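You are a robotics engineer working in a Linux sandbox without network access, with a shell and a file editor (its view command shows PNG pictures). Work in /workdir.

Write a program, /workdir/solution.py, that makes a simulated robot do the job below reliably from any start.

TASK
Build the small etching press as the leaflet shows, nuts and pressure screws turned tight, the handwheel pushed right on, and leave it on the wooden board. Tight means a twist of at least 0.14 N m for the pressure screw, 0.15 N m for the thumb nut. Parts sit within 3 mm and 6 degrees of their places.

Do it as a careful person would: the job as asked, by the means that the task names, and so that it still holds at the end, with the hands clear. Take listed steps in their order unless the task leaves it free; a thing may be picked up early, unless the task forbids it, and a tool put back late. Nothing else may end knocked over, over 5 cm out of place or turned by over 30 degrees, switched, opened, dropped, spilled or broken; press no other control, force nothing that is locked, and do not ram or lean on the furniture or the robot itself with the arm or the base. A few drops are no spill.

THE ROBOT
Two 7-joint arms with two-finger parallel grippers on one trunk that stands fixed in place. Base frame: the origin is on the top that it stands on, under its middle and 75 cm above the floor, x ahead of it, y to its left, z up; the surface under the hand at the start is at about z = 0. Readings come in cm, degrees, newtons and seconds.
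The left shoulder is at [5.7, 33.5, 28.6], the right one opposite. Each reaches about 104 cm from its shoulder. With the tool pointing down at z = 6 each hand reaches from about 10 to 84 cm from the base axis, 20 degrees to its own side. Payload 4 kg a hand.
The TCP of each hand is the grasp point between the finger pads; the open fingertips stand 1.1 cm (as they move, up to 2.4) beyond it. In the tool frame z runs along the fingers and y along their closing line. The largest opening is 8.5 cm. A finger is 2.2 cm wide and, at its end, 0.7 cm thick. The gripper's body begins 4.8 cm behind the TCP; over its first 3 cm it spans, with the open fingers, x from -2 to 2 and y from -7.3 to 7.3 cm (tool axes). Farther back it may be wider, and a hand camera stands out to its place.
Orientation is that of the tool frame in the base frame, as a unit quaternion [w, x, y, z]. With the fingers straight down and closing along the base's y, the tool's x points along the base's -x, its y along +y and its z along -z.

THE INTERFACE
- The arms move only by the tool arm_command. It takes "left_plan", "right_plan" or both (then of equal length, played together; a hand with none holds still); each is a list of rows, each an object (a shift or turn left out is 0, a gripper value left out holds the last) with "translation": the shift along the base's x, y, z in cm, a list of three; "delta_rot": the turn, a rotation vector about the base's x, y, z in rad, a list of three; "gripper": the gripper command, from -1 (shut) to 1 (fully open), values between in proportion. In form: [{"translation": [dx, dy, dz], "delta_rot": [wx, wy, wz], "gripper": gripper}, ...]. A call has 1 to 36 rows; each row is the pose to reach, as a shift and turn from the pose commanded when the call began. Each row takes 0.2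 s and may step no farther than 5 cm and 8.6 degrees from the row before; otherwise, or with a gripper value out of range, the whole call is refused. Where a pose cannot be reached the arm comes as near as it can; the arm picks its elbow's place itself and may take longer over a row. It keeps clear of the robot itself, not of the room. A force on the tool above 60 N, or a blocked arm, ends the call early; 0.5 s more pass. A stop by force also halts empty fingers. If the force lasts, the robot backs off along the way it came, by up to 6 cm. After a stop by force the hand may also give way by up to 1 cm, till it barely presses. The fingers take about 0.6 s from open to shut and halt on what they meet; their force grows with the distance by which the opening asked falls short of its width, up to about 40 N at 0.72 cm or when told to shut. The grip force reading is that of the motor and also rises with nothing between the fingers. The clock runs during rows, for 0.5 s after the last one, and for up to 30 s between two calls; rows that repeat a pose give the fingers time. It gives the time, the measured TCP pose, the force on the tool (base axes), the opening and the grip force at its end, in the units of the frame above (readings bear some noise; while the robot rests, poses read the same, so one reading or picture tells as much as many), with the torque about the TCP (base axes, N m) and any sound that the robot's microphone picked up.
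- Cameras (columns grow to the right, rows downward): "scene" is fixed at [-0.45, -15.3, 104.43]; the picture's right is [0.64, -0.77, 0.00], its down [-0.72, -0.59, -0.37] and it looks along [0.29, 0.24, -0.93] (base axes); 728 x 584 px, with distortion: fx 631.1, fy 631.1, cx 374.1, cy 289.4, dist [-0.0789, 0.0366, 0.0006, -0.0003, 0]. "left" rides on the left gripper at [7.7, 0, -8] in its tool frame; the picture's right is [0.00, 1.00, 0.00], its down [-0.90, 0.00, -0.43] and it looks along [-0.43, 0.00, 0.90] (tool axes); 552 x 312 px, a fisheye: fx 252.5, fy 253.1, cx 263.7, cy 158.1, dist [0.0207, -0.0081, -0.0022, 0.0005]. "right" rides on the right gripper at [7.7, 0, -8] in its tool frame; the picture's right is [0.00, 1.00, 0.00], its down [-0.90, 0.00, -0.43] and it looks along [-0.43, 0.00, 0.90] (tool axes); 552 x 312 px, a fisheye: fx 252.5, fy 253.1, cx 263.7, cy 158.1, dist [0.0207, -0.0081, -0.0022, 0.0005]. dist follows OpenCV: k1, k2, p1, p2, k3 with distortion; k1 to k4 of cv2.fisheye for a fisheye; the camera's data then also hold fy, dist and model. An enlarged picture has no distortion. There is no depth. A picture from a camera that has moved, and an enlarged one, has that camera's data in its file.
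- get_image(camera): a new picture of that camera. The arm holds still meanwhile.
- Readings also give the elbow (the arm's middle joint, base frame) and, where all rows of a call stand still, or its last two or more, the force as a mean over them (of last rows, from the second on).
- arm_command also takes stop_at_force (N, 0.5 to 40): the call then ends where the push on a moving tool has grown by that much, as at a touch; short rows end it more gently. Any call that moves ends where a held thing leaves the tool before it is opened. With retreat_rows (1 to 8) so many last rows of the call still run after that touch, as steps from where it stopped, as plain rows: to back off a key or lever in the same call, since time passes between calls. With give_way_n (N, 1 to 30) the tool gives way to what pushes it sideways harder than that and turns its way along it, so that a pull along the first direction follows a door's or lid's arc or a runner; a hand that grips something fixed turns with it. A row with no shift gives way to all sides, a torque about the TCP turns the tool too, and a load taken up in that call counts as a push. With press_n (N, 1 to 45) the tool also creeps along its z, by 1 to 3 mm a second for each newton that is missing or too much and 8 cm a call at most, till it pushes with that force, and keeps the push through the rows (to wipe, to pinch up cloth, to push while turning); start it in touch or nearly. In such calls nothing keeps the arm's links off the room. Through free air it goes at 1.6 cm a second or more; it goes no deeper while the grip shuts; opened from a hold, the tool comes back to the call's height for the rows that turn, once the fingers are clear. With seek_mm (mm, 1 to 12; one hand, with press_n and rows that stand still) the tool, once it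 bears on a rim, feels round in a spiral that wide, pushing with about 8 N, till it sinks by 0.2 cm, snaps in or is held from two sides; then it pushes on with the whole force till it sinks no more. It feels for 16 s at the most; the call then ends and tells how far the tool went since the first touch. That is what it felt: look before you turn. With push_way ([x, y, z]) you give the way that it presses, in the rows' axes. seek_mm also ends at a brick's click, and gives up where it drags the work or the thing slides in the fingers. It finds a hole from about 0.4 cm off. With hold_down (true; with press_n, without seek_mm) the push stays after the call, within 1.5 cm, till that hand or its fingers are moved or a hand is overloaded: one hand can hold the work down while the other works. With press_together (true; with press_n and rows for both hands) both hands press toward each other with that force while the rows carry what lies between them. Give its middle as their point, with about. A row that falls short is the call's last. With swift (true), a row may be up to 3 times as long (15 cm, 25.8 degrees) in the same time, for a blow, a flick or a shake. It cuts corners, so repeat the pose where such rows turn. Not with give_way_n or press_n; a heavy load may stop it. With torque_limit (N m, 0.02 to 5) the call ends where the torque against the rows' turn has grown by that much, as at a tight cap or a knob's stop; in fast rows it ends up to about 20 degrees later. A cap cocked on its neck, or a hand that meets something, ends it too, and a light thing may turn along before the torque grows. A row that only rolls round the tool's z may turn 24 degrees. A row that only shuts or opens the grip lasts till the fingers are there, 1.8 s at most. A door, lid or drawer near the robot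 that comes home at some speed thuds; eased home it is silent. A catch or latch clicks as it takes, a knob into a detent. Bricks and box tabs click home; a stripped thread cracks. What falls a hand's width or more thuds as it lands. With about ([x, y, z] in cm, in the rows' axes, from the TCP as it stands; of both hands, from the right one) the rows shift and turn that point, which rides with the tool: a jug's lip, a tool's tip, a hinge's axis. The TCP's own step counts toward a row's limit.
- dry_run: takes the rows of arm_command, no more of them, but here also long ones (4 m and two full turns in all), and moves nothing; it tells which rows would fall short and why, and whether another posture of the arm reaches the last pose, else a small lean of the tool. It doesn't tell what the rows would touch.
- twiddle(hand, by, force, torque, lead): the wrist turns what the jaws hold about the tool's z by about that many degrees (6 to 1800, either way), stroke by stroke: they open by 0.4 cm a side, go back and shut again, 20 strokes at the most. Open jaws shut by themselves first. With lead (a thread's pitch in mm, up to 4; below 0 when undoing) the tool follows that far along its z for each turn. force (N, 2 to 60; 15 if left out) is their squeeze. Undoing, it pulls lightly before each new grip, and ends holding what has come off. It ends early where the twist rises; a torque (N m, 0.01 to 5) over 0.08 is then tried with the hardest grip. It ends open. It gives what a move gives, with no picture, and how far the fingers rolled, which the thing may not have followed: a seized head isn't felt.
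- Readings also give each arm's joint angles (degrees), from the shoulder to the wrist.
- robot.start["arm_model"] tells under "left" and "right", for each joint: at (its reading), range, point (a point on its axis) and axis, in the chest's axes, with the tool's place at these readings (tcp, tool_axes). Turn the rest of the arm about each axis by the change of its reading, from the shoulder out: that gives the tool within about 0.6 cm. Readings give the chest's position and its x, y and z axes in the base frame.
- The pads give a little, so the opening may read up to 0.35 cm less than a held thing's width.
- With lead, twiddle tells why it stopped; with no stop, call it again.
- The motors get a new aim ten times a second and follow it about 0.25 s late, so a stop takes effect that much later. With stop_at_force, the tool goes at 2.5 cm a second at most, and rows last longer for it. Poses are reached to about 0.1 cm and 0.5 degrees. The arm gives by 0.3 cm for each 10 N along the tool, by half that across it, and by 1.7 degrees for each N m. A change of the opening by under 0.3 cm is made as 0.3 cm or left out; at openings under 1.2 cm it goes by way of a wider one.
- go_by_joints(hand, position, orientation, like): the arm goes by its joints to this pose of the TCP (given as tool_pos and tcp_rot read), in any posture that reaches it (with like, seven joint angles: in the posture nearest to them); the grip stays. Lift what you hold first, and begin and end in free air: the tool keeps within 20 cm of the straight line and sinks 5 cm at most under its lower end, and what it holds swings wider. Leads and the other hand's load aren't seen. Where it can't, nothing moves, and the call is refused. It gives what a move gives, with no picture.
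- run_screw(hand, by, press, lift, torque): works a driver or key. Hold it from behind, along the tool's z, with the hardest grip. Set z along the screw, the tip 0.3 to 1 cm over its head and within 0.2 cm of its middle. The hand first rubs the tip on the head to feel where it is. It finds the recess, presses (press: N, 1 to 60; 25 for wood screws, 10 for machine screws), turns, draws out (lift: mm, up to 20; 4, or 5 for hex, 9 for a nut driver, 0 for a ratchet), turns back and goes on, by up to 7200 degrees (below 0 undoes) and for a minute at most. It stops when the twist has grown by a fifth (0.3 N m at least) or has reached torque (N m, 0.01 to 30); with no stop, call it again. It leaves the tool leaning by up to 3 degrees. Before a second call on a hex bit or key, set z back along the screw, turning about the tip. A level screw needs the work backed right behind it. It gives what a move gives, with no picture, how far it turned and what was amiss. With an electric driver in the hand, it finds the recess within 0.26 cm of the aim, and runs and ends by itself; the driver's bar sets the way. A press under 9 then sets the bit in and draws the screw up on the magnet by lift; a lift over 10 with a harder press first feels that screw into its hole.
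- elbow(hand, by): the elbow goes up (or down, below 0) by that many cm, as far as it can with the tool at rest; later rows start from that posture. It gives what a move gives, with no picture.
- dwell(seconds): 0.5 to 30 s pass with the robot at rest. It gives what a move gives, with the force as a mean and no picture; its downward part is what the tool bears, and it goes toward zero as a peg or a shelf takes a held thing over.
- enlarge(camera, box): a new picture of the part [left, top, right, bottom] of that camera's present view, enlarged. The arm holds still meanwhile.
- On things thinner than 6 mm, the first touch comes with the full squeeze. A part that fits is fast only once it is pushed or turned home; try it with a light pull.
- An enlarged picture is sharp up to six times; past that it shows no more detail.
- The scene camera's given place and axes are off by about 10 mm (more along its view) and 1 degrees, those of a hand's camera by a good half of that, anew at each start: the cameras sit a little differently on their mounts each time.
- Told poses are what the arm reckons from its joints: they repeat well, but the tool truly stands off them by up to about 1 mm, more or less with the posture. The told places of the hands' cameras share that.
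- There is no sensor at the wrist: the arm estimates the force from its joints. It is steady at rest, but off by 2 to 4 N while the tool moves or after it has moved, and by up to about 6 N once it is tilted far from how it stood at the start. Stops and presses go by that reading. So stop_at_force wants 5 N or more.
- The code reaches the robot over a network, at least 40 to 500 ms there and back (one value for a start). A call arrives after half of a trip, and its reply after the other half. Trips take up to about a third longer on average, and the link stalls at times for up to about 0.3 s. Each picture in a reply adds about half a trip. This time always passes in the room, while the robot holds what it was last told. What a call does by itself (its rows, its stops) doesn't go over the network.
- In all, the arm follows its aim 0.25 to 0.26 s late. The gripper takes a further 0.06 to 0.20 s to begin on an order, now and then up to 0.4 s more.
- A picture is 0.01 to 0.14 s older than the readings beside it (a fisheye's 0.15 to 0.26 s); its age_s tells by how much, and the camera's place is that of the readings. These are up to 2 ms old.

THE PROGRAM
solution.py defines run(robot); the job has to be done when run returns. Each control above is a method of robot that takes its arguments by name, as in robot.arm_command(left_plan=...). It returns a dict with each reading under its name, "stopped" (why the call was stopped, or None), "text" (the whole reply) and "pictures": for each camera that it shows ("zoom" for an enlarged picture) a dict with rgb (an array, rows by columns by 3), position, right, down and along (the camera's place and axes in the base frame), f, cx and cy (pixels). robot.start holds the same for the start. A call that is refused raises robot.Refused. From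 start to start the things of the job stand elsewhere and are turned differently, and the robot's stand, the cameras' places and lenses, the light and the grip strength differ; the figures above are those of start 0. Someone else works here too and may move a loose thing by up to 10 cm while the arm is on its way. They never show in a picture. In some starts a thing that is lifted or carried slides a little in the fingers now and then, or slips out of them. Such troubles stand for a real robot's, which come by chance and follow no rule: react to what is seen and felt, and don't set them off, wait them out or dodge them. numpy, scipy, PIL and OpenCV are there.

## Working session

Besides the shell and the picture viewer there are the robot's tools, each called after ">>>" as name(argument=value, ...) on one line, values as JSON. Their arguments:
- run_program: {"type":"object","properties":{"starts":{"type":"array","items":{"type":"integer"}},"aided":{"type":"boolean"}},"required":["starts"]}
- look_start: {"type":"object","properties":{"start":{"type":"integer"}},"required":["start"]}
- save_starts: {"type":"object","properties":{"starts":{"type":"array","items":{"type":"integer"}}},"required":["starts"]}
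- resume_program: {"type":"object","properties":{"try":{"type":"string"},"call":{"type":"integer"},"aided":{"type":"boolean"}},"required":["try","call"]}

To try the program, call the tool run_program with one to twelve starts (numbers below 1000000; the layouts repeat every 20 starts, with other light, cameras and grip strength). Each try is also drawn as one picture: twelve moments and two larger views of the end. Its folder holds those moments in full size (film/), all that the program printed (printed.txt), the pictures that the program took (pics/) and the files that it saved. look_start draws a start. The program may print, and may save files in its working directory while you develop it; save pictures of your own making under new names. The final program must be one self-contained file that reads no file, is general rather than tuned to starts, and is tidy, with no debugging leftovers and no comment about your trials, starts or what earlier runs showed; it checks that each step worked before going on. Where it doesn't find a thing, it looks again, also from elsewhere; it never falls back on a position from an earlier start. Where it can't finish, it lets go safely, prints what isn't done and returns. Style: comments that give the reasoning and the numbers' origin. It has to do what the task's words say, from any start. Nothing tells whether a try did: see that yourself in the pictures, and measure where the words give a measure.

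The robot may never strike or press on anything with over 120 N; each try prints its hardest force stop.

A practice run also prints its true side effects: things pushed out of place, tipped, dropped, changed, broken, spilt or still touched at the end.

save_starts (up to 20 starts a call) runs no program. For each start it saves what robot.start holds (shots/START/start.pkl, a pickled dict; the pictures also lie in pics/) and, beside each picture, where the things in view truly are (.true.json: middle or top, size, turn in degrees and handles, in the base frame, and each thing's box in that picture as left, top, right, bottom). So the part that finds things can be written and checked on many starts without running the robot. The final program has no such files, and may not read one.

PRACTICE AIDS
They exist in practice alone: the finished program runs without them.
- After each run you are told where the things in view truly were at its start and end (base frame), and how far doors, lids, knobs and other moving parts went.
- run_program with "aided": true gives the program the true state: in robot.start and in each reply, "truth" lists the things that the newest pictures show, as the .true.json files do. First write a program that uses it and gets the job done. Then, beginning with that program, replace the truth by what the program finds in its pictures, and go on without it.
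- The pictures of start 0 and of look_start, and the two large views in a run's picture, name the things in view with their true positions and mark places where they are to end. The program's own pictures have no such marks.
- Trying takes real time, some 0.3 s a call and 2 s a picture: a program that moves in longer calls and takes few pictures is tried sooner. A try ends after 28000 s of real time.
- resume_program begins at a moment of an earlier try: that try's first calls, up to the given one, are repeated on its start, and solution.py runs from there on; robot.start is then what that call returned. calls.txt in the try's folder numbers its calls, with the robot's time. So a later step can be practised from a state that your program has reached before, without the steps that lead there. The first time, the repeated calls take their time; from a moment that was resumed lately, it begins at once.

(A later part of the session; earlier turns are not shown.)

```bash
cd /workdir; cat src/g_job.py; cat dev/log.py dev/x_3.py dev/env.py
```

```text
# ----------------------------------------------------------------------------------------------
# The job
# ----------------------------------------------------------------------------------------------

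class Step:
    """A part's place in the frame. It meets the frame entry cm above that, and is let go of
    at the latest short cm above it."""

    def __init__(self, name, seat, entry, short=0.0, grips=None):
        self.kind, self.seat, self.entry, self.short = KINDS[name], seat, entry, short
        self.grips = grips or self.kind.grips


# The leaflet's order. Heights follow from the stack: slot floor 1.4, block 0.7 under the
# journal, lower roller 2.6 + 1.4, bed 0.5, upper roller 1.8, cheeks 7.8, bridge 0.8.
STEPS = ([Step('bearing block', shift(x, 0, 2.2), 6.4) for x in (5.5, -5.5)]
         + [Step('lower roller', shift(z=2.6), 5.7)]
         + [Step('guide roller', shift(0, y, 3.2), 1.7) for y in (-6.2, 6.2)]
         + [Step('bed', shift(z=4.0), 5.7), Step('upper roller', shift(z=6.3), 2.0)]
         + [Step('bearing block', shift(x, 0, 6.7) @ turn(y=180), 1.9, 1.35, [TOP_GRIP]) for x in (5.5, -5.5)]
         + [Step('bridge', shift(x, 0, 8.2), 1.9) for x in (5.5, -5.5)]
         + [Step('thumb nut', shift(x, y, 8.6), 1.1) for x in (5.5, -5.5) for y in (2.7, -2.7)]
         + [Step('pressure screw', shift(x, 0, 7.5), 1.1) for x in (5.5, -5.5)]
         + [Step('handwheel', shift(-7.7, 0, 6.3), 0)])


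class Plan:
    """Which arm takes which part with which grip; the turns pick among the part's equal poses."""

    def __init__(self, arm, grip, part, take_turn, put_turn, short):
        self.arm, self.grip, self.part, self.short = arm, grip, part, short
        self.take, self.put_turn = part.pose @ take_turn @ grip.pose, put_turn


def padded(shape, pose, margin):
    return apply(pose, shape.bounds + margin * np.sign(shape.bounds - shape.bounds.mean(axis=0)))


class Job(Bench):
    def prepare(self):
        self.wake()
        self.find_frame(self.arms[0])
        for arm in self.arms:
            if self.busy is not None:
                self.park(self.busy)
            self.busy = arm
            if not (self.calibrate(arm) or self.calibrate(arm)):
                raise GiveUp(f'the {arm.side} camera could not be set true')
        if not self.find_board(self.busy):
            raise GiveUp('the board is not to be seen')
        self.survey()

    def plan(self, step):
        """The easiest way to bring one of the loose parts to the step's place, or None."""
        best, least = None, math.inf
        for arm, grip in itertools.product(self.arms, step.grips):
            puts = []
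            for put_turn in step.kind.turns:
                # A leaning hand may have to let go early; the part then slides down its slot.
                for short in step.short + np.arange(0, 4 if grip.lean else 0.1, 0.5):
                    tool = shift(z=short) @ self.frame @ step.seat @ put_turn @ grip.pose
                    strain = self.strain(arm, tool, (grip.width, min(WIDEST, grip.width + 0.8)),
                                         self.things(), 0.3 if grip.lean else 0.02)
                    if strain is not None:
                        puts.append((strain, tool, put_turn, short))
                        break
            for part, take_turn in itertools.product(self.loose, step.kind.turns):
                if part.kind is step.kind and puts:
                    tool = part.pose @ take_turn @ grip.pose
                    strain = self.strain(arm, tool, (grip.width, min(WIDEST, grip.width + 1.2)),
                                         self.things(part), 0.1)
                    for more, put, put_turn, short in puts if strain is not None else ():
                        # Turning costs time, and swings a long part about.
                        cost = (strain + more + 0.7 * (arm is not self.busy)
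                                + norm(turn_of(put @ inv(tool))) / 1000 * (2 + step.kind.shape.radius))
                        if cost < least:
                            best, least = Plan(arm, grip, part, take_turn, put_turn, short), cost
        log('plan', step.kind.name, least, *([best.arm.side, best.take @ inv(DOWN), best.short] if best else []))
        return best

    def fetch(self, step):
        """Takes up a part for the step. Gives the plan and the part's pose in the tool."""
        for attempt in range(8):
            plan = self.plan(step)
            if plan is None:
                self.survey((180, 90, -90)[attempt % 3])
                continue
            arm, part, grip = plan.arm, plan.part, plan.grip
            self.travel(arm, self.raised(arm, plan.take, 7), WIDEST)
            picture = arm.look(padded(part.shape, part.pose, 1.5))
            pose = self.identify(part.kind, picture, part.pose[:3, 3], 1.5, part)
            if pose is None:
                log('gone', picture)
                self.survey()
                continue
            log('take', picture, part.shape, pose)
            part.pose = pose
            take = min((pose @ each @ grip.pose for each in part.kind.turns),
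                       key=lambda tool: norm(turn_of(tool @ inv(plan.take))))
            if norm(turn_of(take @ inv(plan.take))) > 20:
                continue
            if self.take(arm, take, grip):
                self.loose.remove(part)
                return plan, inv(grip.pose)
        raise GiveUp(f'no {step.kind.name} could be taken up')

    def take(self, arm, tool, grip):
        """Down round the part, shut, and up. Whether the hand has it then."""
        opening = min(WIDEST, grip.width + 1.2)
        stopped = (arm.move(shift(z=4) @ tool, opening) or arm.settle(shift(z=2.5) @ tool, 0.08)
                   or arm.move(tool, step=1, stop_at_force=10))
        st(arm, 'down')
        if not stopped and abs(arm.grip(0) - grip.width) < 0.25:
            st(arm, 'shut')
            if not arm.move(shift(z=3) @ arm.pose, step=1) and arm.opening > grip.width - 0.3:
                return True
        st(arm, 'missed')
        arm.grip(opening)
        arm.move(shift(z=3) @ arm.pose, step=1)
        return False

    def sight(self, arm, step, held):
        """The part in the hand and the frame, both from one picture, so that what is wrong with
        the camera's place drops out. Gives the part's pose in the tool, or None."""
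        shape = step.kind.shape
        mouth = self.frame @ shift(z=step.entry) @ step.seat
        picture = arm.look(np.vstack([padded(shape, arm.pose @ held, 0.5), padded(shape, mouth, 0.5),
                                      apply(self.frame, box((0, 0), (-3.6, 3.6), (7, 9)) + (step.seat[0, 3], 0, 0))]))
        # Between flat pads a part can only slide along x and z, and tip about y.
        pivot = arm.pose @ shift(z=tip_depth(arm.opening) - 0.5)
        pose, match = fit(shape, picture, arm.pose @ held, [.2, .05, .2, .5, 2, .5], 0.3, pivot=pivot)
        screens = self.things()[1:] + [(shape, pose)]
        frame, frame_match = fit(FRAME, picture, self.frame, [.3, .3, .03, .1, .1, .5], 0.25, screens,
                                 shift(*mouth[:3, 3]))
        log('sight', picture, shape, pose, FRAME, frame, match, frame_match, 'slid', inv(pivot) @ pose @ inv(arm.pose @ held) @ pivot)
        if frame_match > 0.5:
            self.frame = frame
        return inv(arm.pose) @ pose if match > 0.5 else None

    def insert(self, step, plan, held):
        arm, seat = plan.arm, step.seat @ plan.put_turn
        self.travel(arm, shift(z=step.entry + 1.5) @ self.frame @ seat @ inv(held))
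        for attempt in range(4):
            held = self.sight(arm, step, held)
            if held is None:
                raise GiveUp('lost')
            goal = self.frame @ seat @ inv(held)
            for above in (0.9, 0.5):
                arm.move(shift(z=step.entry + above) @ goal)
                log('off', (arm.pose - goal)[:3, 3])
            arm.settle(shift(z=step.entry + 0.2) @ goal, 0.025, 3)
            log('off', (arm.pose - goal)[:3, 3], turn_of(arm.pose @ inv(goal)))
            stopped = arm.move(shift(z=plan.short) @ goal, step=0.3, stop_at_force=8)
            st(arm, 'in'); log('off', (arm.pose - goal)[:3, 3])
            if stopped and arm.pose[2, 3] > goal[2, 3] + step.entry - 0.3:
                arm.play([{}] * 3, press_n=8, seek_mm=2)
                st(arm, 'sought'); log('off', (arm.pose - goal)[:3, 3])
                stopped = arm.move(shift(z=plan.short + goal[2, 3] - arm.pose[2, 3]) @ arm.pose, step=0.3, stop_at_force=8)
                st(arm, 'in'); log('off', (arm.pose - goal)[:3, 3])
            if arm.pose[2, 3] < goal[2, 3] + plan.short + 0.3:
                return
            arm.move(shift(z=step.entry + 1.5) @ goal, step=1)
        raise GiveUp('it does not go in')

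    def let_go(self, arm, width):
        arm.grip(min(WIDEST, width + 0.8))
        arm.move(shift(z=max(5, 14 - arm.pose[2, 3])) @ arm.pose, step=1.5)

    def inspect(self, arm, step):
        """The part's pose in the frame, as seen from above it."""
        arm.grip(WIDEST)
        shape, seat = step.kind.shape, self.frame @ step.seat
        picture = arm.look(padded(shape, seat, 2))
        pose, match = fit(shape, picture, seat, [.1, .1, .3, 2, 2, 1], 0.3, self.things(), shift(*seat[:3, 3]))
        log('seated', picture, shape, pose, match, inv(self.frame) @ pose)

    def do(self, step):
        plan, held = self.fetch(step)
        self.insert(step, plan, held)
        self.let_go(plan.arm, plan.grip.width)
        self.inspect(plan.arm, step)
        self.built.append(Part(step.kind, step.seat))



# ---- development only ----
import pickle, time as _time
from PIL import Image
np.set_printoptions(suppress=True, linewidth=170, precision=3)
_N = [0]
def overlay(picture, items):
    im = np.clip(picture.rgb, 0, 255).astype(np.uint8).copy()
    for shape, pose in items:
        _, px, _ = edges_in(picture, shape, inv(picture.pose) @ pose, [(picture.fingers, picture.tool)], 500)
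        for u in px:
            cv2.circle(im, (int(u[0] * 16), int(u[1] * 16)), 10, (255, 0, 255), -1, cv2.LINE_AA, 4)
    return im
def pstr(p):
    return f'{np.round(p[:3,3],3)} {np.round(turn_of(p),2)}'
def log(tag, *what):
    out, items, pic = [], [], None
    what = list(what)
    while what:
        w = what.pop(0)
        if isinstance(w, Picture): pic = w
        elif isinstance(w, Shape): items.append((w, what[0]))
        elif isinstance(w, np.ndarray) and w.shape == (4, 4): out.append(pstr(w))
        elif isinstance(w, float): out.append(f'{w:.3f}')
        else: out.append(str(w))
    if pic is not None:
        _N[0] += 1
        name = f'v{_N[0]:03d}_{tag.replace(" ", "_")}'
        Image.fromarray(overlay(pic, items)).save(name + '.jpg', quality=88)
        pickle.dump(dict(data=dict(rgb=pic.rgb, f=pic.focal, cx=pic.centre[0], cy=pic.centre[1]), pose=pic.pose, tool=pic.tool,
                         opening=pic.opening, poses=[p for _, p in items]), open(name + '.pkl', 'wb'))
        out.append('-> ' + name)
    note(f'[{_CALLS[0]}|{_CALLS[1]:.0f}s]', tag, *out)
def note(*a):
    with open('log.txt', 'a') as f: print(*a, file=f)
_CALLS = [0, 0.0]
_look = Arm.look
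def _look2(self, *a, **k):
    p = _look(self, *a, **k); p.opening = self.opening; return p
Arm.look = _look2
_pinit = Picture.__init__
def _pinit2(self, data, pose):
    _pinit(self, data, pose); self.rgb = data['rgb']
Picture.__init__ = _pinit2
class Spy:
    def __init__(s, r): s._r = r; s.start = r.start; s.Refused = r.Refused
    def __getattr__(s, n):
        f = getattr(s._r, n)
        def g(**k):
            _CALLS[0] += 1
            try: r = f(**k)
            except s.Refused as e:
                note('REFUSED', n, e); raise
            _CALLS[1] = r.get('time_s', _CALLS[1]) if isinstance(r, dict) else _CALLS[1]
            t = r.get('text', '')
            extra = [l for l in t.splitlines() if l.strip() and not l.startswith(('time_s', 'left_', 'right_', 'chest', 'left joints allow', 'right joints allow'))]
            if n not in ('enlarge', 'get_image') and extra: note(f'   <{_CALLS[0]} {n}>', ' | '.join(extra)[:600])
            return r
        return g
def st(arm, tag=''):
    r = arm.reply
    log(tag, arm.side, np.round(arm.pose[:3, 3], 2), np.round(turn_of(arm.pose @ inv(DOWN)), 2), 'F', arm.force, 'M', r[arm.side + '_moment'], 'w', arm.opening, r[arm.side + '_grasp_force'])
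def save_state(job, k):
    pickle.dump(dict(k=k, mounts=[a.mount for a in job.arms], frame=job.frame, board=job.board, busy=job.busy.side,
        loose=[(p.kind.name, p.pose) for p in job.loose], built=[(p.kind.name, p.pose) for p in job.built]), open(f'state{k}.pkl', 'wb'))
    note(f'STATE {k} after call {_CALLS[0]}')
def load_state(job, path):
    d = pickle.load(open(path, 'rb'))
    for a, m in zip(job.arms, d['mounts']):
        a.mount = m
        if a.side == d['busy']: job.busy = a
    job.frame, job.board = d['frame'], d['board']
    job.loose = [Part(KINDS[n], p) for n, p in d['loose']]; job.built = [Part(KINDS[n], p) for n, p in d['built']]
    return d['k']
def run(robot):
    job = Job(Spy(robot)); job.prepare()
    for k, step in enumerate(STEPS[:11]):
        save_state(job, k); job.do(step)
    save_state(job, 11)
import pickle,time,glob,sys,os,json
for _f in sorted(glob.glob('/workdir/src/[a-y]_*.py')): exec(compile(open(_f).read(),_f,'exec'))
np.set_printoptions(suppress=True,linewidth=170,precision=3)
class FakeRobot:
    class Refused(Exception): pass
    def __init__(s,n): s.start=pickle.load(open(f'/workdir/shots/{n}/start.pkl','rb'))
exec(compile(open('/workdir/dev/log.py').read(),'log.py','exec'))
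def load(p):
    d=pickle.load(open(p,'rb')); pic=Picture(d['data'],d['pose']); pic.tool=d['tool']; pic.opening=d['opening']; pic.fingers=Bulk(finger_solids(d['opening'])); pic.poses=d['poses']; return pic
def sheet(ims,out='/tmp/a.png',cols=3):
    h=max(i.shape[0] for i in ims);w=max(i.shape[1] for i in ims)
    W=np.zeros((h*((len(ims)+cols-1)//cols),w*cols,3),np.uint8)
    for k,i in enumerate(ims): W[(k//cols)*h:(k//cols)*h+i.shape[0],(k%cols)*w:(k%cols)*w+i.shape[1]]=i
    Image.fromarray(W).save(out)
```

```bash
cd /workdir; ls runs; ls runs/008_start0 | head -80; cat runs/008_start0/log.txt | cut -c1-330
```

```text
002_start0
003_start0
004_start0
005_start0
005_start1
005_start10
005_start13
005_start4
005_start9
006_start0
007_start1
007_start11
007_start3
007_start9
008_start0
calls.txt
film
film.png
log.txt
pics
printed.txt
solution.py
state0.pkl
state1.pkl
state10.pkl
state11.pkl
state2.pkl
state3.pkl
state4.pkl
state5.pkl
state6.pkl
state7.pkl
state8.pkl
state9.pkl
v001_cal.jpg
v001_cal.pkl
v002_cal.jpg
v002_cal.pkl
v003_cal.jpg
v003_cal.pkl
v004_cal.jpg
v004_cal.pkl
v005_cal.jpg
v005_cal.pkl
v006_cal.jpg
v006_cal.pkl
v007_cal.jpg
v007_cal.pkl
v008_cal.jpg
v008_cal.pkl
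v009_cal.jpg
v009_cal.pkl
v010_cal.jpg
v010_cal.pkl
v011_cal.jpg
v011_cal.pkl
v012_cal.jpg
v012_cal.pkl
v013_board.jpg
v013_board.pkl
v014_survey.jpg
v014_survey.pkl
v015_survey.jpg
v015_survey.pkl
v016_survey.jpg
v016_survey.pkl
v017_survey.jpg
v017_survey.pkl
v018_take.jpg
v018_take.pkl
v019_sight.jpg
v019_sight.pkl
v020_seated.jpg
v020_seated.pkl
v021_take.jpg
v021_take.pkl
v022_sight.jpg
v022_sight.pkl
v023_seated.jpg
v023_seated.pkl
v024_take.jpg
v024_take.pkl
v025_sight.jpg
v025_sight.pkl
v026_seated.jpg
v026_seated.pkl
v027_survey.jpg
v027_survey.pkl
v028_survey.jpg
v028_survey.pkl
v029_survey.jpg
v029_survey.pkl
v030_survey.jpg
v030_survey.pkl
v031_take.jpg
[10|37s] cal [31.515 11.483  1.921] [-0.16  0.22 -0.65] 0.852 -> v001_cal
[13|40s] cal [31.553 11.606  1.865] [-0.31  0.21 -0.69] 0.814 -> v002_cal
[15|45s] cal [32.57  11.196  2.238] [ 0.73  0.32 -0.83] 0.507 -> v003_cal
[18|49s] cal [32.418 11.059  1.873] [ 0.37  0.12 -0.67] 0.833 -> v004_cal
[20|53s] cal [31.638 10.674  1.863] [ 0.02 -0.17 -0.67] 0.862 -> v005_cal
[22|55s] cal [31.481 10.68   1.903] [ 0.3  -0.25 -0.74] 0.854 -> v006_cal
[22|55s] calib left [ 0.256  0.051  1.086  0.268  0.331 -0.535 31.813 11.109 -0.056] 0.721
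[27|74s] cal [32.756 10.984  0.412] [ 0.42  0.03 -0.02] 0.855 -> v007_cal
[29|76s] cal [32.816 11.026  0.443] [ 0.58 -0.04 -0.09] 0.847 -> v008_cal
[32|82s] cal [31.206 10.332  0.409] [-0.15 -0.1  -0.08] 0.801 -> v009_cal
[34|84s] cal [31.177 10.371  0.309] [-0.12 -0.27 -0.02] 0.851 -> v010_cal
[37|90s] cal [31.453 12.     0.383] [-0.14  0.21 -0.05] 0.895 -> v011_cal
[39|92s] cal [31.464 11.974  0.29 ] [-0.23  0.34 -0.01] 0.862 -> v012_cal
[39|92s] calib right [ 0.31  -0.634 -0.894 -0.    -0.311 -0.136 31.814 11.11  -0.059] 0.954
[41|94s] board [33.363  9.2    0.899] [-0. -0.  0.] 0.567 -> v013_board
[56|129s] survey bed 0 [41.303 34.763  2.066] [ 0.04 -0.17 -0.39]
[56|129s] survey upper roller 0 [ 28.776 -10.856   3.399] [-0.01  0.1  -0.1 ]
[56|129s] survey lower roller 0 [26.86  33.17   2.997] [-0.01  0.1  -0.23]
[56|129s] survey guide roller 0 [25.157 40.216  1.694] [-0.   -0.08 -0.64] [26.453 45.307  1.7  ] [ 0.    0.06 -0.3 ]
[56|129s] survey handwheel 0 [ 23.829 -20.879   4.887] [-0.04  0.23  0.49]
[56|129s] survey bridge 0 [44.984 -7.37   1.992] [-0.   -0.07 -0.11] [ 45.036 -18.519   1.998] [ 0.  -0.  -0.1]
[56|129s] survey pressure screw 0 [ 31.83  -17.891   0.898] [ 0.01  0.01 26.37] [ 31.827 -23.888   0.898] [ 0.01 -0.04 27.58]
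[56|129s] survey bearing block 0 [22.836 25.666  1.698] [ 0.03  0.03 -0.1 ] [29.844 25.64   1.697] [-0.03  0.09 -0.29] [29.79  -3.391  1.7  ] [   0.29 -179.92    0.1 ] [22.871 -3.384  1.699] [  -0.53 -179.94   -0.04]
[56|129s] survey thumb nut 0 [ 40.043 -15.593   0.899] [ 0.01 -0.   -0.13] [ 39.993 -10.033   0.9  ] [-0.02 -0.03 -0.12] [ 40.035 -21.193   0.899] [ 0.   -0.01  0.18] [37.904 -2.518  0.899] [ 0.01 -0.02  0.06]
[56|129s] survey -> v014_survey
[56|129s] survey -> v015_survey
[56|129s] survey -> v016_survey
[56|129s] survey -> v017_survey
STATE 0 after call 56
[56|129s] plan bearing block 1.966 right [22.837 25.665  3.592] [ -0.     0.04 -90.1 ] 0.000
[60|166s] take [22.83  25.585  1.703] [-0.35 -0.11  0.01] -> v018_take
[63|170s] down right [22.85 25.58  3.64] [ -0.25  -0.51 -89.92] F [ 1.2 -0.4  0.4] M [0.18, 0.33, -0.07] w 2.890 0.000
[64|171s] shut right [22.87 25.58  3.62] [ -0.25  -0.13 -90.16] F [-0.3 -0.2  1.6] M [0.12, -0.12, -0.14] w 1.630 39.800
[69|178s] sight [37.228 11.224 10.96 ] [ -0.73   0.32 179.87] [31.792 11.136  0.894] [0.01 0.   0.01] 0.830 0.935 slid [ 0.074 -0.003 -0.003] [-0.14 -0.2  -0.04] -> v019_sight
[70|179s] off [ 0.01  -0.055  7.286]
[71|180s] off [ 0.03  -0.015  6.936]
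[74|183s] off [-0.02   0.065  6.596] [ 0.198  0.098 -0.291]
[75|188s] in right [37.3  11.02  5.  ] [ -0.13   0.25 -90.  ] F [-0.3  0.1  2. ] M [0.03, -0.14, 0.02] w 1.630 39.600
[75|188s] off [-0.    -0.035  0.016]
[79|193s] seated [37.27  11.118  3.127] [-0.2   0.21 -0.03] 0.862 [ 5.478 -0.019  2.233] [-0.21  0.21 -0.04] -> v020_seated
STATE 1 after call 79
[79|193s] plan bearing block 1.982 right [29.847 25.641  3.59 ] [ -0.09   0.04 -90.29] 0.000
[83|199s] take [29.791 25.632  1.702] [-0.24  0.02  0.06] -> v021_take
[86|204s] down right [29.82 25.64  3.66] [ -0.13  -0.64 -90.08] F [ 0.1 -0.2  0.5] M [-0.01, 0.04, -0.03] w 2.830 0.100
[87|205s] shut right [29.83 25.64  3.67] [ -0.13  -0.64 -90.08] F [0.1 0.  0.8] M [-0.02, 0.04, -0.03] w 1.630 39.000
[92|211s] sight [26.208 11.154 10.951] [  -0.46    0.41 -179.85] [31.82  11.092  0.908] [-0.01  0.    0.04] 0.860 0.921 slid [-0.021 -0.002  0.046] [ 0.3   0.1  -0.15] -> v022_sight
[93|212s] off [ 0.088 -0.014  7.303]
[94|213s] off [-0.082  0.006  6.863]
[97|216s] off [ 0.058 -0.014  6.673] [ 0.434  0.295 -0.378]
   <98 arm_command> stopped in row 4 (right hand): the force on the tool changed by as much as was asked; the commanded pose now lies on the row's line, as far along as the tool got
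[98|217s] in right [26.3  11.06 11.25] [  0.13   0.13 -90.49] F [ 0.8 -1.4 -0.1] M [0.2, -0.02, -0.08] w 1.630 40.200
[98|217s] off [-0.012 -0.054  6.203]
   <99 arm_command> the right tool went since the first touch: [0.02, 0.0, 0.0]
[99|238s] sought right [26.35 11.12  5.06] [  0.     0.25 -90.65] F [-3.8 -0.3  7.9] M [0.08, -0.02, 0.03] w 1.630 39.200
[99|238s] off [0.038 0.006 0.013]
[100|239s] in right [26.36 11.13  5.05] [  0.    -0.13 -90.16] F [-1.7 -1.6  8.5] M [0.11, 0.14, -0.19] w 1.630 39.500
[100|239s] off [0.048 0.016 0.003]
[104|245s] seated [26.347 11.114  3.148] [-0.2  -0.33  0.01] 0.963 [-5.473  0.025  2.24 ] [-0.19 -0.33 -0.03] -> v023_seated
STATE 2 after call 104
[104|245s] plan lower roller 1.075 right [26.862 33.171  4.383] [  0.16   0.01 179.77] 0.000
[108|252s] take [26.859 33.086  2.978] [-0.05 -0.25 -0.05] -> v024_take
[111|256s] down right [26.87 33.11  4.38] [   0.18   -0.36 -180.  ] F [-0.1 -1.   1.3] M [0.05, -0.04, 0.07] w 3.950 0.100
[112|258s] shut right [26.86 33.09  4.34] [ -0.72  -0.18 180.  ] F [-0.5 -0.3  1.3] M [-0.14, -0.09, 0.04] w 2.750 39.600
[117|264s] sight [31.74  11.125 10.665] [  0.6    0.2  179.91] [31.845 11.107  0.936] [-0.02 -0.05 -0.07] 0.929 0.876 slid [-0.037 -0.008 -0.032] [-0.01 -0.49  0.09] -> v025_sight
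[118|266s] off [0.048 0.019 6.639]
[119|267s] off [-0.032 -0.071  6.219]
[122|270s] off [ 0.018 -0.041  5.979] [0.352 0.089 0.097]
[123|274s] in right [31.85 11.13  4.85] [ -0.72   0.   179.65] F [-0.1 -0.9  0. ] M [0.11, 0.12, -0.02] w 2.750 39.300
[123|274s] off [-0.012  0.029 -0.041]
[127|280s] seated [31.862 11.099  3.555] [-1.45 -0.28 -0.49] 0.884 [ 0.02  -0.009  2.619] [-1.43 -0.22 -0.42] -> v026_seated
STATE 3 after call 127
[127|280s] plan guide roller inf
[143|318s] survey bed 0 [41.225 34.747  2.063] [ 0.04 -0.2  -0.39]
[143|318s] survey upper roller 0 [ 28.879 -10.782   3.395] [ 0.    0.07 -0.04]
[143|318s] survey lower roller 0
[143|318s] survey guide roller 1 [26.833 45.165  2.399] [ 0.    0.06 -0.12]
[143|318s] survey handwheel 0 [ 23.859 -20.882   4.888] [-0.06  0.16  0.52]
[143|318s] survey bridge 0 [45.058 -7.274  1.99 ] [ 0.02 -0.08  0.24] [ 45.059 -18.506   1.997] [ 0.01 -0.   -0.09]
[143|318s] survey pressure screw 0 [ 31.852 -17.886   0.898] [ 0.01  0.   26.26] [ 31.849 -23.89    0.898] [-0.   -0.04  0.06]
[143|318s] survey bearing block 0 [29.876 -3.329  1.699] [   0.25 -179.91    0.05] [22.893 -3.384  1.699] [  -0.32 -179.95   -0.  ]
[143|318s] survey thumb nut 0 [ 40.067 -15.581   0.899] [ 0.01 -0.01  0.36] [40.071 -9.942  0.899] [-0.02 -0.03 -0.1 ] [ 40.06  -21.185   0.899] [ 0.01 -0.01  0.03] [37.968 -2.442  0.899] [-0.   -0.01  0.26]
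[143|318s] survey -> v027_survey
[143|318s] survey -> v028_survey
[143|318s] survey -> v029_survey
[143|318s] survey -> v030_survey
[143|318s] plan guide roller 2.755 left [26.836 45.468  4.118] [  0.11  15.67 179.2 ] 0.000
[148|355s] take [26.835 45.175  2.389] [ 0.01  0.03 -0.14] -> v031_take
[151|359s] down left [26.86 45.54  4.12] [ -0.    15.45 178.99] F [-0.8 -0.2  0.6] M [0.08, -0.02, 0.12] w 2.750 0.000
[152|360s] shut left [26.85 45.45  4.17] [  0.18  15.64 179.09] F [ 0.2 -3.5  1. ] M [0.08, 0.27, 0.14] w 1.600 39.500
[158|370s] sight [31.798  4.93   7.263] [ -0.83  -0.71 179.92] [31.843 11.086  0.923] [ 0.04 -0.01 -0.11] 0.864 0.923 slid [-0.018  0.004  0.012] [-0.01  0.3   0.08] -> v032_sight
[159|372s] off [ 0.022 -0.016  2.635]
[160|372s] off [-0.018  0.034  2.195]
[163|375s] off [0.032 0.004 1.885] [-0.277  0.174  0.03 ]
[164|378s] in left [31.75  4.9   5.88] [ -0.    -0.18 180.  ] F [1.3 1.  0.6] M [-0.22, 0.2, 0.07] w 1.560 39.900
[164|378s] off [-0.108  0.014  0.005]
[168|383s] seated [31.742  4.875  4.103] [-0.05 -0.14 -0.05] 0.739 [-0.089 -6.209  3.184] [-0.09 -0.12  0.05] -> v033_seated
STATE 4 after call 168
[168|383s] plan guide roller inf
[181|408s] survey bed 0 [41.272 34.764  2.075] [ 0.05 -0.17 -0.42]
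[181|408s] survey upper roller 0 [ 28.811 -10.843   3.396] [-0.01  0.01 -0.05]
[181|408s] survey lower roller 0
[181|408s] survey guide roller 0 [26.853 40.142  2.398] [-0.    0.02 -0.12]
[181|408s] survey handwheel 0 [ 23.8   -20.927   4.888] [-0.05  0.22  0.61]
[181|408s] survey bridge 0 [45.008 -7.348  1.99 ] [ 0.01 -0.09  0.02] [ 45.014 -18.54    1.996] [-0.   -0.    0.03]
[181|408s] survey pressure screw 0 [ 31.797 -17.93    0.898] [-0.    0.03  2.3 ] [ 31.803 -23.929   0.898] [-0.01 -0.03  0.32]
[181|408s] survey bearing block 0 [29.823 -3.387  1.701] [   0.34 -179.93    0.08] [22.818 -3.432  1.701] [  -0.37 -179.92   -0.06]
[181|408s] survey thumb nut 0 [ 40.011 -15.62    0.899] [ 0.01 -0.   -0.08] [ 40.018 -10.013   0.899] [-0.02 -0.03  0.04] [ 40.013 -21.219   0.899] [ 0.01 -0.01  0.31] [37.926 -2.508  0.899] [ 0.01 -0.01 -0.28]
[181|408s] survey -> v034_survey
[181|408s] survey -> v035_survey
[181|408s] survey -> v036_survey
[181|408s] survey -> v037_survey
[181|408s] plan guide roller 2.958 right [26.853 39.839  4.116] [10.    0.01 -0.12] 0.000
[185|444s] take [26.812 40.109  2.382] [-0.    0.15  0.06] -> v038_take
[188|449s] down right [26.83 39.83  4.14] [9.87 0.   0.23] F [ 0.8 -0.7  1. ] M [0.18, 0.18, -0.19] w 2.830 0.000
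[189|450s] shut right [26.83 39.83  4.15] [9.87 0.   0.23] F [ 0.9 -0.5  1. ] M [0.18, 0.19, -0.19] w 1.600 39.600
[194|457s] sight [31.822 17.314  7.245] [ 0.01  0.03 -0.25] [31.809 11.08   0.914] [ 0.05 -0.04 -0.09] 0.745 0.815 slid [ 0.008 -0.006  0.   ] [-0.01  0.03  0.14] -> v039_sight
[195|458s] off [-0.043  0.038  2.665]
[196|459s] off [ 0.037 -0.082  2.185]
[199|462s] off [-0.003 -0.012  1.815] [ 0.193 -0.16  -0.045]
[200|464s] in right [31.81 17.29  5.87] [-0.11  0.11 -0.  ] F [ 0.4 -0.7  2.2] M [0.1, 0.07, -0.03] w 1.600 39.900
[200|464s] off [-0.013  0.008  0.005]
[204|469s] seated [31.832 17.261  4.098] [-0.09 -0.07 -0.06] 0.869 [0.015 6.184 3.178] [-0.14 -0.04  0.03] -> v040_seated
STATE 5 after call 204
[204|469s] plan bed 0.728 left [41.202 26.361  5.117] [ -0.27  -0.08 179.58] 0.000
[211|489s] take [41.329 34.56   2.068] [-0.42  0.27 -0.08] -> v041_take
[214|493s] down left [41.32 26.22  5.19] [   0.     -0.72 -180.  ] F [ 2.6 -0.1  1.5] M [-0.07, 0.55, -0.02] w 2.360 0.000
[215|495s] shut left [41.32 26.21  5.2 ] [   0.     -0.72 -180.  ] F [1.8 0.3 3.2] M [-0.16, 0.61, -0.01] w 1.200 40.000
[220|501s] sight [31.78  11.179 12.075] [  -1.12    0.62 -179.93] [31.85  11.128  0.912] [ 0.05 -0.03 -0.02] 0.603 0.844 slid [ 0.028 -0.063  0.104] [ 0.17 -0.83 -0.06] -> v042_sight
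[221|503s] off [0.025 0.036 6.643]
[222|504s] off [ 0.015 -0.014  6.253]
[223|504s] off [-0.005  0.016  5.853] [-0.108  0.17  -0.378]
[224|509s] in left [31.75  2.61  8.08] [   1.62   -0.18 -179.99] F [ 0.1 -0.2 -0.6] M [-0.12, 0.22, -0.02] w 1.200 39.700
[224|509s] off [-0.035 -0.054  0.023]
[228|514s] seated [31.833 11.08   4.831] [-0.24  0.23 -0.04] 0.769 [-0.014 -0.045  3.919] [-0.29  0.26 -0.02] -> v043_seated
STATE 6 after call 228
[228|514s] plan upper roller 0.389 left [ 28.811 -10.843   4.708] [  0.02   0.02 179.95] 0.000
[232|520s] take [ 28.806 -10.892   3.406] [-0.01 -0.04 -0.03] -> v044_take
[235|525s] down left [ 28.84 -10.9    4.75] [   0.18   -0.36 -179.66] F [-0.5  0.6  1.7] M [-0.21, 0.06, -0.02] w 4.850 0.000
[236|526s] shut left [ 28.82 -10.89   4.73] [   0.18   -0.36 -179.66] F [-0.3  0.1  2.2] M [-0.21, 0.21, -0.01] w 3.550 39.000
[241|533s] sight [31.852 11.108 10.684] [-0.03  0.13 -0.12] [31.839 11.117  0.909] [ 0.07  0.07 -0.04] 0.917 0.888 slid [-0.016  0.002 -0.007] [-0.03 -0.01  0.35] -> v045_sight
[242|534s] off [-0.014  0.04   2.925]
[243|535s] off [0.016 0.01  2.515]
[244|536s] off [-0.004  0.01   2.235] [-0.099  0.059 -0.076]
[245|538s] in left [31.85 11.05  8.6 ] [   0.18    0.36 -179.43] F [0.8 0.8 1.1] M [-0.21, 0.23, -0.04] w 3.550 39.900
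[245|538s] off [-0.014 -0.06   0.085]
[249|543s] seated [31.877 11.243  7.307] [-3.   -0.21  0.2 ] 0.817 [0.03  0.134 6.398] [-3.07 -0.27  0.24] -> v046_seated
STATE 7 after call 249
[249|543s] plan bearing block 1.522 left [22.821 -3.433  4.294] [ 0.09  0.03 89.77] 1.350
[254|552s] take [22.769 -3.41   1.684] [  0.05 179.98  -0.17] -> v047_take
[257|556s] down left [22.71 -3.38  4.28] [-0.    0.13 90.  ] F [ 1.4  0.5 -0.3] M [-0.17, 0.39, 0.13] w 2.830 0.100
[258|558s] shut left [22.7  -3.46  4.32] [-0.13 -0.25 90.  ] F [ 3.1  0.  -1.1] M [-0.09, 0.52, 0.09] w 1.630 39.900
[263|564s] sight [37.354 11.134 10.985] [  -0.03 -179.39    0.32] [31.824 11.11   0.926] [0.07 0.06 0.04] 0.713 0.956 slid [-0.059  0.005  0.021] [-0.21  0.12  0.18] -> v048_sight
[264|565s] off [-0.053 -0.04   2.796]
[265|566s] off [0.047 0.01  2.416]
[267|568s] off [ 0.007 -0.02   2.096] [-0.031  0.142  0.425]
[268|570s] in left [37.32 11.04 11.58] [ 0.13 -0.13 90.16] F [ 2.6 -1.2  0.9] M [0.05, 0.48, -0.03] w 1.630 39.300
[268|570s] off [-0.013  0.     1.346]
[272|574s] seated [37.322 11.085  7.676] [  -0.15 -179.67   -0.65] 0.931 [ 5.49  -0.02   6.756] [  -0.21 -179.74   -0.54] -> v049_seated
STATE 8 after call 272
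[272|574s] plan bearing block 1.522 left [29.826 -3.385  4.295] [ 0.02  0.09 90.22] 1.350
[276|579s] take [29.781 -3.425  1.699] [  -0.2  -179.93    0.18] -> v050_take
[279|584s] down left [29.75 -3.41  4.31] [-0.    0.13 89.6 ] F [0.4 0.  1.1] M [-0.02, 0.14, 0.1] w 2.890 0.000
[280|585s] shut left [29.75 -3.41  4.31] [-0.    0.13 89.6 ] F [0.2 0.3 0.9] M [-0.04, 0.13, 0.11] w 1.630 39.600
[285|591s] sight [26.37  11.159 11.002] [ -0.31 179.97   0.21] [31.836 11.088  0.929] [ 0.07  0.05 -0.04] 0.748 0.948 slid [0.01  0.012 0.024] [ 0.28 -0.21 -0.2 ] -> v051_sight
[286|592s] off [-0.006 -0.057  2.779]
[287|593s] off [0.034 0.083 2.459]
[290|596s] off [0.014 0.033 2.099] [-0.26   0.407  0.237]
   <291 arm_command> stopped in row 3 (left hand): the force on the tool changed by as much as was asked; the commanded pose now lies on the row's line, as far along as the tool got
[291|597s] in left [26.35 11.11 12.08] [ 0.13  0.38 89.51] F [0.  0.2 3.1] M [-0.15, 0.02, 0.08] w 1.630 39.700
[291|597s] off [-0.016  0.013  1.829]
   <292 arm_command> the left tool went since the first touch: [0.02, -0.02, -0.01]
[292|615s] sought left [26.37 11.06 11.46] [ 0.13  0.13 90.32] F [ 0.3  1.7 10.2] M [0.09, 0.42, -0.06] w 1.630 39.100
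[292|615s] off [ 0.004 -0.037  1.209]
[293|616s] in left [26.38 11.05 11.46] [ 0.13  0.   89.84] F [1.6 1.2 7.2] M [0.12, 0.55, 0.05] w 1.630 39.800
[293|616s] off [ 0.014 -0.047  1.209]
[297|621s] seated [26.362 11.073  7.9  ] [  -0.37 -179.69   -3.05] 0.940 [-5.48  -0.01   6.966] [  -0.31 -179.74   -2.95] -> v052_seated
STATE 9 after call 297
[297|621s] plan bridge 1.509 left [ 45.014 -18.54    3.207] [   0.     -0.   -179.97] 0.000
[301|627s] take [ 44.974 -18.495   1.941] [ 0.04  0.09 -0.13] -> v053_take
[304|631s] down left [ 44.99 -18.51   3.15] [  0.18   0.   179.89] F [2.1 0.3 3.5] M [-0.06, 0.41, 0.09] w 8.470 0.000
[305|633s] shut left [ 45.   -18.52   3.19] [  0.18   0.   179.89] F [2.1 0.3 3.3] M [-0.07, 0.34, 0.07] w 7.390 40.000
[311|642s] sight [37.257 11.131 12.347] [  1.04  -0.11 179.87] [31.883 11.062  0.975] [ 0.02  0.04 -0.16] 0.912 0.848 slid [-0.028  0.01   0.213] [ 0.07 -0.55  0.02] -> v054_sight
[312|643s] off [-0.006 -0.035  2.726]
[313|644s] off [0.084 0.035 2.396]
[316|646s] off [0.034 0.025 2.096] [-0.064 -0.064  0.028]
[317|649s] in left [37.38 11.07 10.54] [ -0.9    0.18 179.88] F [-0.5 -1.3  0.1] M [0.13, -0.09, 0.09] w 7.390 40.100
[317|649s] off [-0.026  0.015 -0.054]
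[321|653s] seated [37.411 11.053  9.074] [-0.1   0.54 -0.03] 0.912 [5.523 0.008 8.103] [-0.12  0.5   0.13] -> v055_seated
STATE 10 after call 321
[321|653s] plan bridge 1.514 left [45.006 -7.348  3.201] [   0.14    0.02 -179.98] 0.000
[325|658s] take [45.016 -7.317  1.952] [ 0.07  0.11 -0.12] -> v056_take
[328|662s] down left [44.99 -7.34  3.14] [  0.18   0.   180.  ] F [ 0.8 -1.1  0.9] M [0.17, 0.26, 0.11] w 8.320 0.100
[329|663s] shut left [44.98 -7.34  3.15] [  0.18  -0.18 179.54] F [ 1.1 -1.5  1. ] M [0.24, 0.3, 0.07] w 7.390 39.800
[334|670s] sight [26.356 11.069 12.49 ] [  -1.27    0.53 -179.95] [31.859 11.084  0.933] [ 0.03  0.05 -0.06] 0.896 0.906 slid [-0.027  0.007  0.05 ] [ 0.11 -0.58 -0.05] -> v057_sight
[335|671s] off [ 0.027 -0.074  2.882]
[336|672s] off [-0.023  0.006  2.382]
[337|673s] off [ 0.007 -0.004  2.122] [0.191 0.071 0.111]
[338|675s] in left [26.32 11.04 10.49] [   0.9   -0.  -180. ] F [-1.5 -1.1  4. ] M [0.14, 0.06, 0.07] w 7.390 39.400
[338|675s] off [-0.063 -0.054  0.092]
[342|679s] seated [26.365 11.059  9.006] [ 0.19  0.62 -0.19] 0.924 [-5.501 -0.027  8.069] [ 0.16  0.57 -0.13] -> v058_seated
STATE 11 after call 342
```

View /workdir/runs/008_start0/film.png

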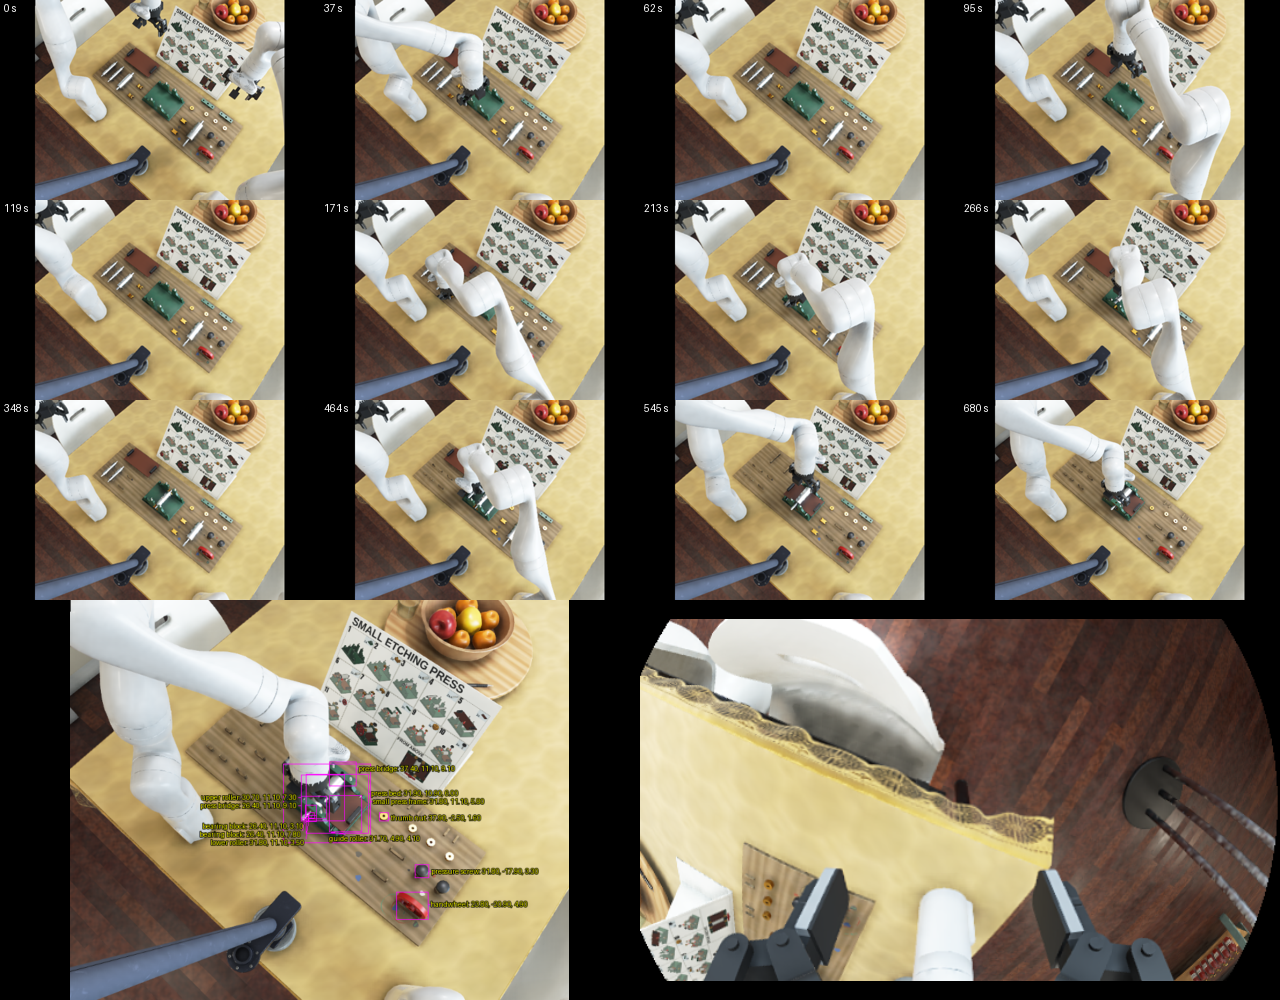

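```bash
cd /workdir; tail -5 runs/008_start0/calls.txt; cat runs/008_start0/printed.txt | tail -20; cat dev/mont.py; ls runs/003_start0 | head -50; python3 dev/mont.py /tmp/a.png 3 1 runs/008_start0/v0{49,52,55,58,46,43}_seated.jpg
```

```text
338 675.4 s arm_command
339 676.7 s arm_command
340 678.3 s arm_command
341 679.4 s arm_command
342 679.5 s enlarge
import sys
from PIL import Image, ImageDraw
def mont(fs,out,cols=2,scale=1):
    ims=[Image.open(f).convert('RGB') for f in fs]
    if scale!=1: ims=[i.resize((int(i.width*scale),int(i.height*scale)),Image.LANCZOS) for i in ims]
    w=max(i.width for i in ims);h=max(i.height for i in ims)
    W=Image.new('RGB',(w*cols,h*((len(ims)+cols-1)//cols)))
    for k,i in enumerate(ims):
        ImageDraw.Draw(i).text((3,3),fs[k].split('/')[-1],fill=(255,0,255))
        W.paste(i,((k%cols)*w,(k//cols)*h))
    W.save(out)
if __name__=='__main__':
    mont(sys.argv[4:],sys.argv[1],int(sys.argv[2]),float(sys.argv[3]))
F0.pkl
F0_zoom.png
F1.pkl
F1_zoom.png
F2.pkl
F2_zoom.png
F3.pkl
F3_zoom.png
F4.pkl
F4_zoom.png
F5.pkl
F5_zoom.png
F6.pkl
F6_zoom.png
Fa0.pkl
Fa0_zoom.png
Fa1.pkl
Fa1_zoom.png
Fa2.pkl
Fa2_zoom.png
Fa3.pkl
Fa3_zoom.png
Fa4.pkl
Fa4_zoom.png
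Fa5.pkl
Fa5_zoom.png
Fa6.pkl
Fa6_zoom.png
Fb0.pkl
Fb0_zoom.png
Fb1.pkl
Fb1_zoom.png
Fb2.pkl
Fb2_zoom.png
Fb3.pkl
Fb3_zoom.png
Fb4.pkl
Fb4_zoom.png
Fb5.pkl
Fb5_zoom.png
Fb6.pkl
Fb6_zoom.png
bed0.pkl
bed0_zoom.png
bed1.pkl
bed1_zoom.png
bed2.pkl
bed2_zoom.png
bed3.pkl
bed3_zoom.png
```

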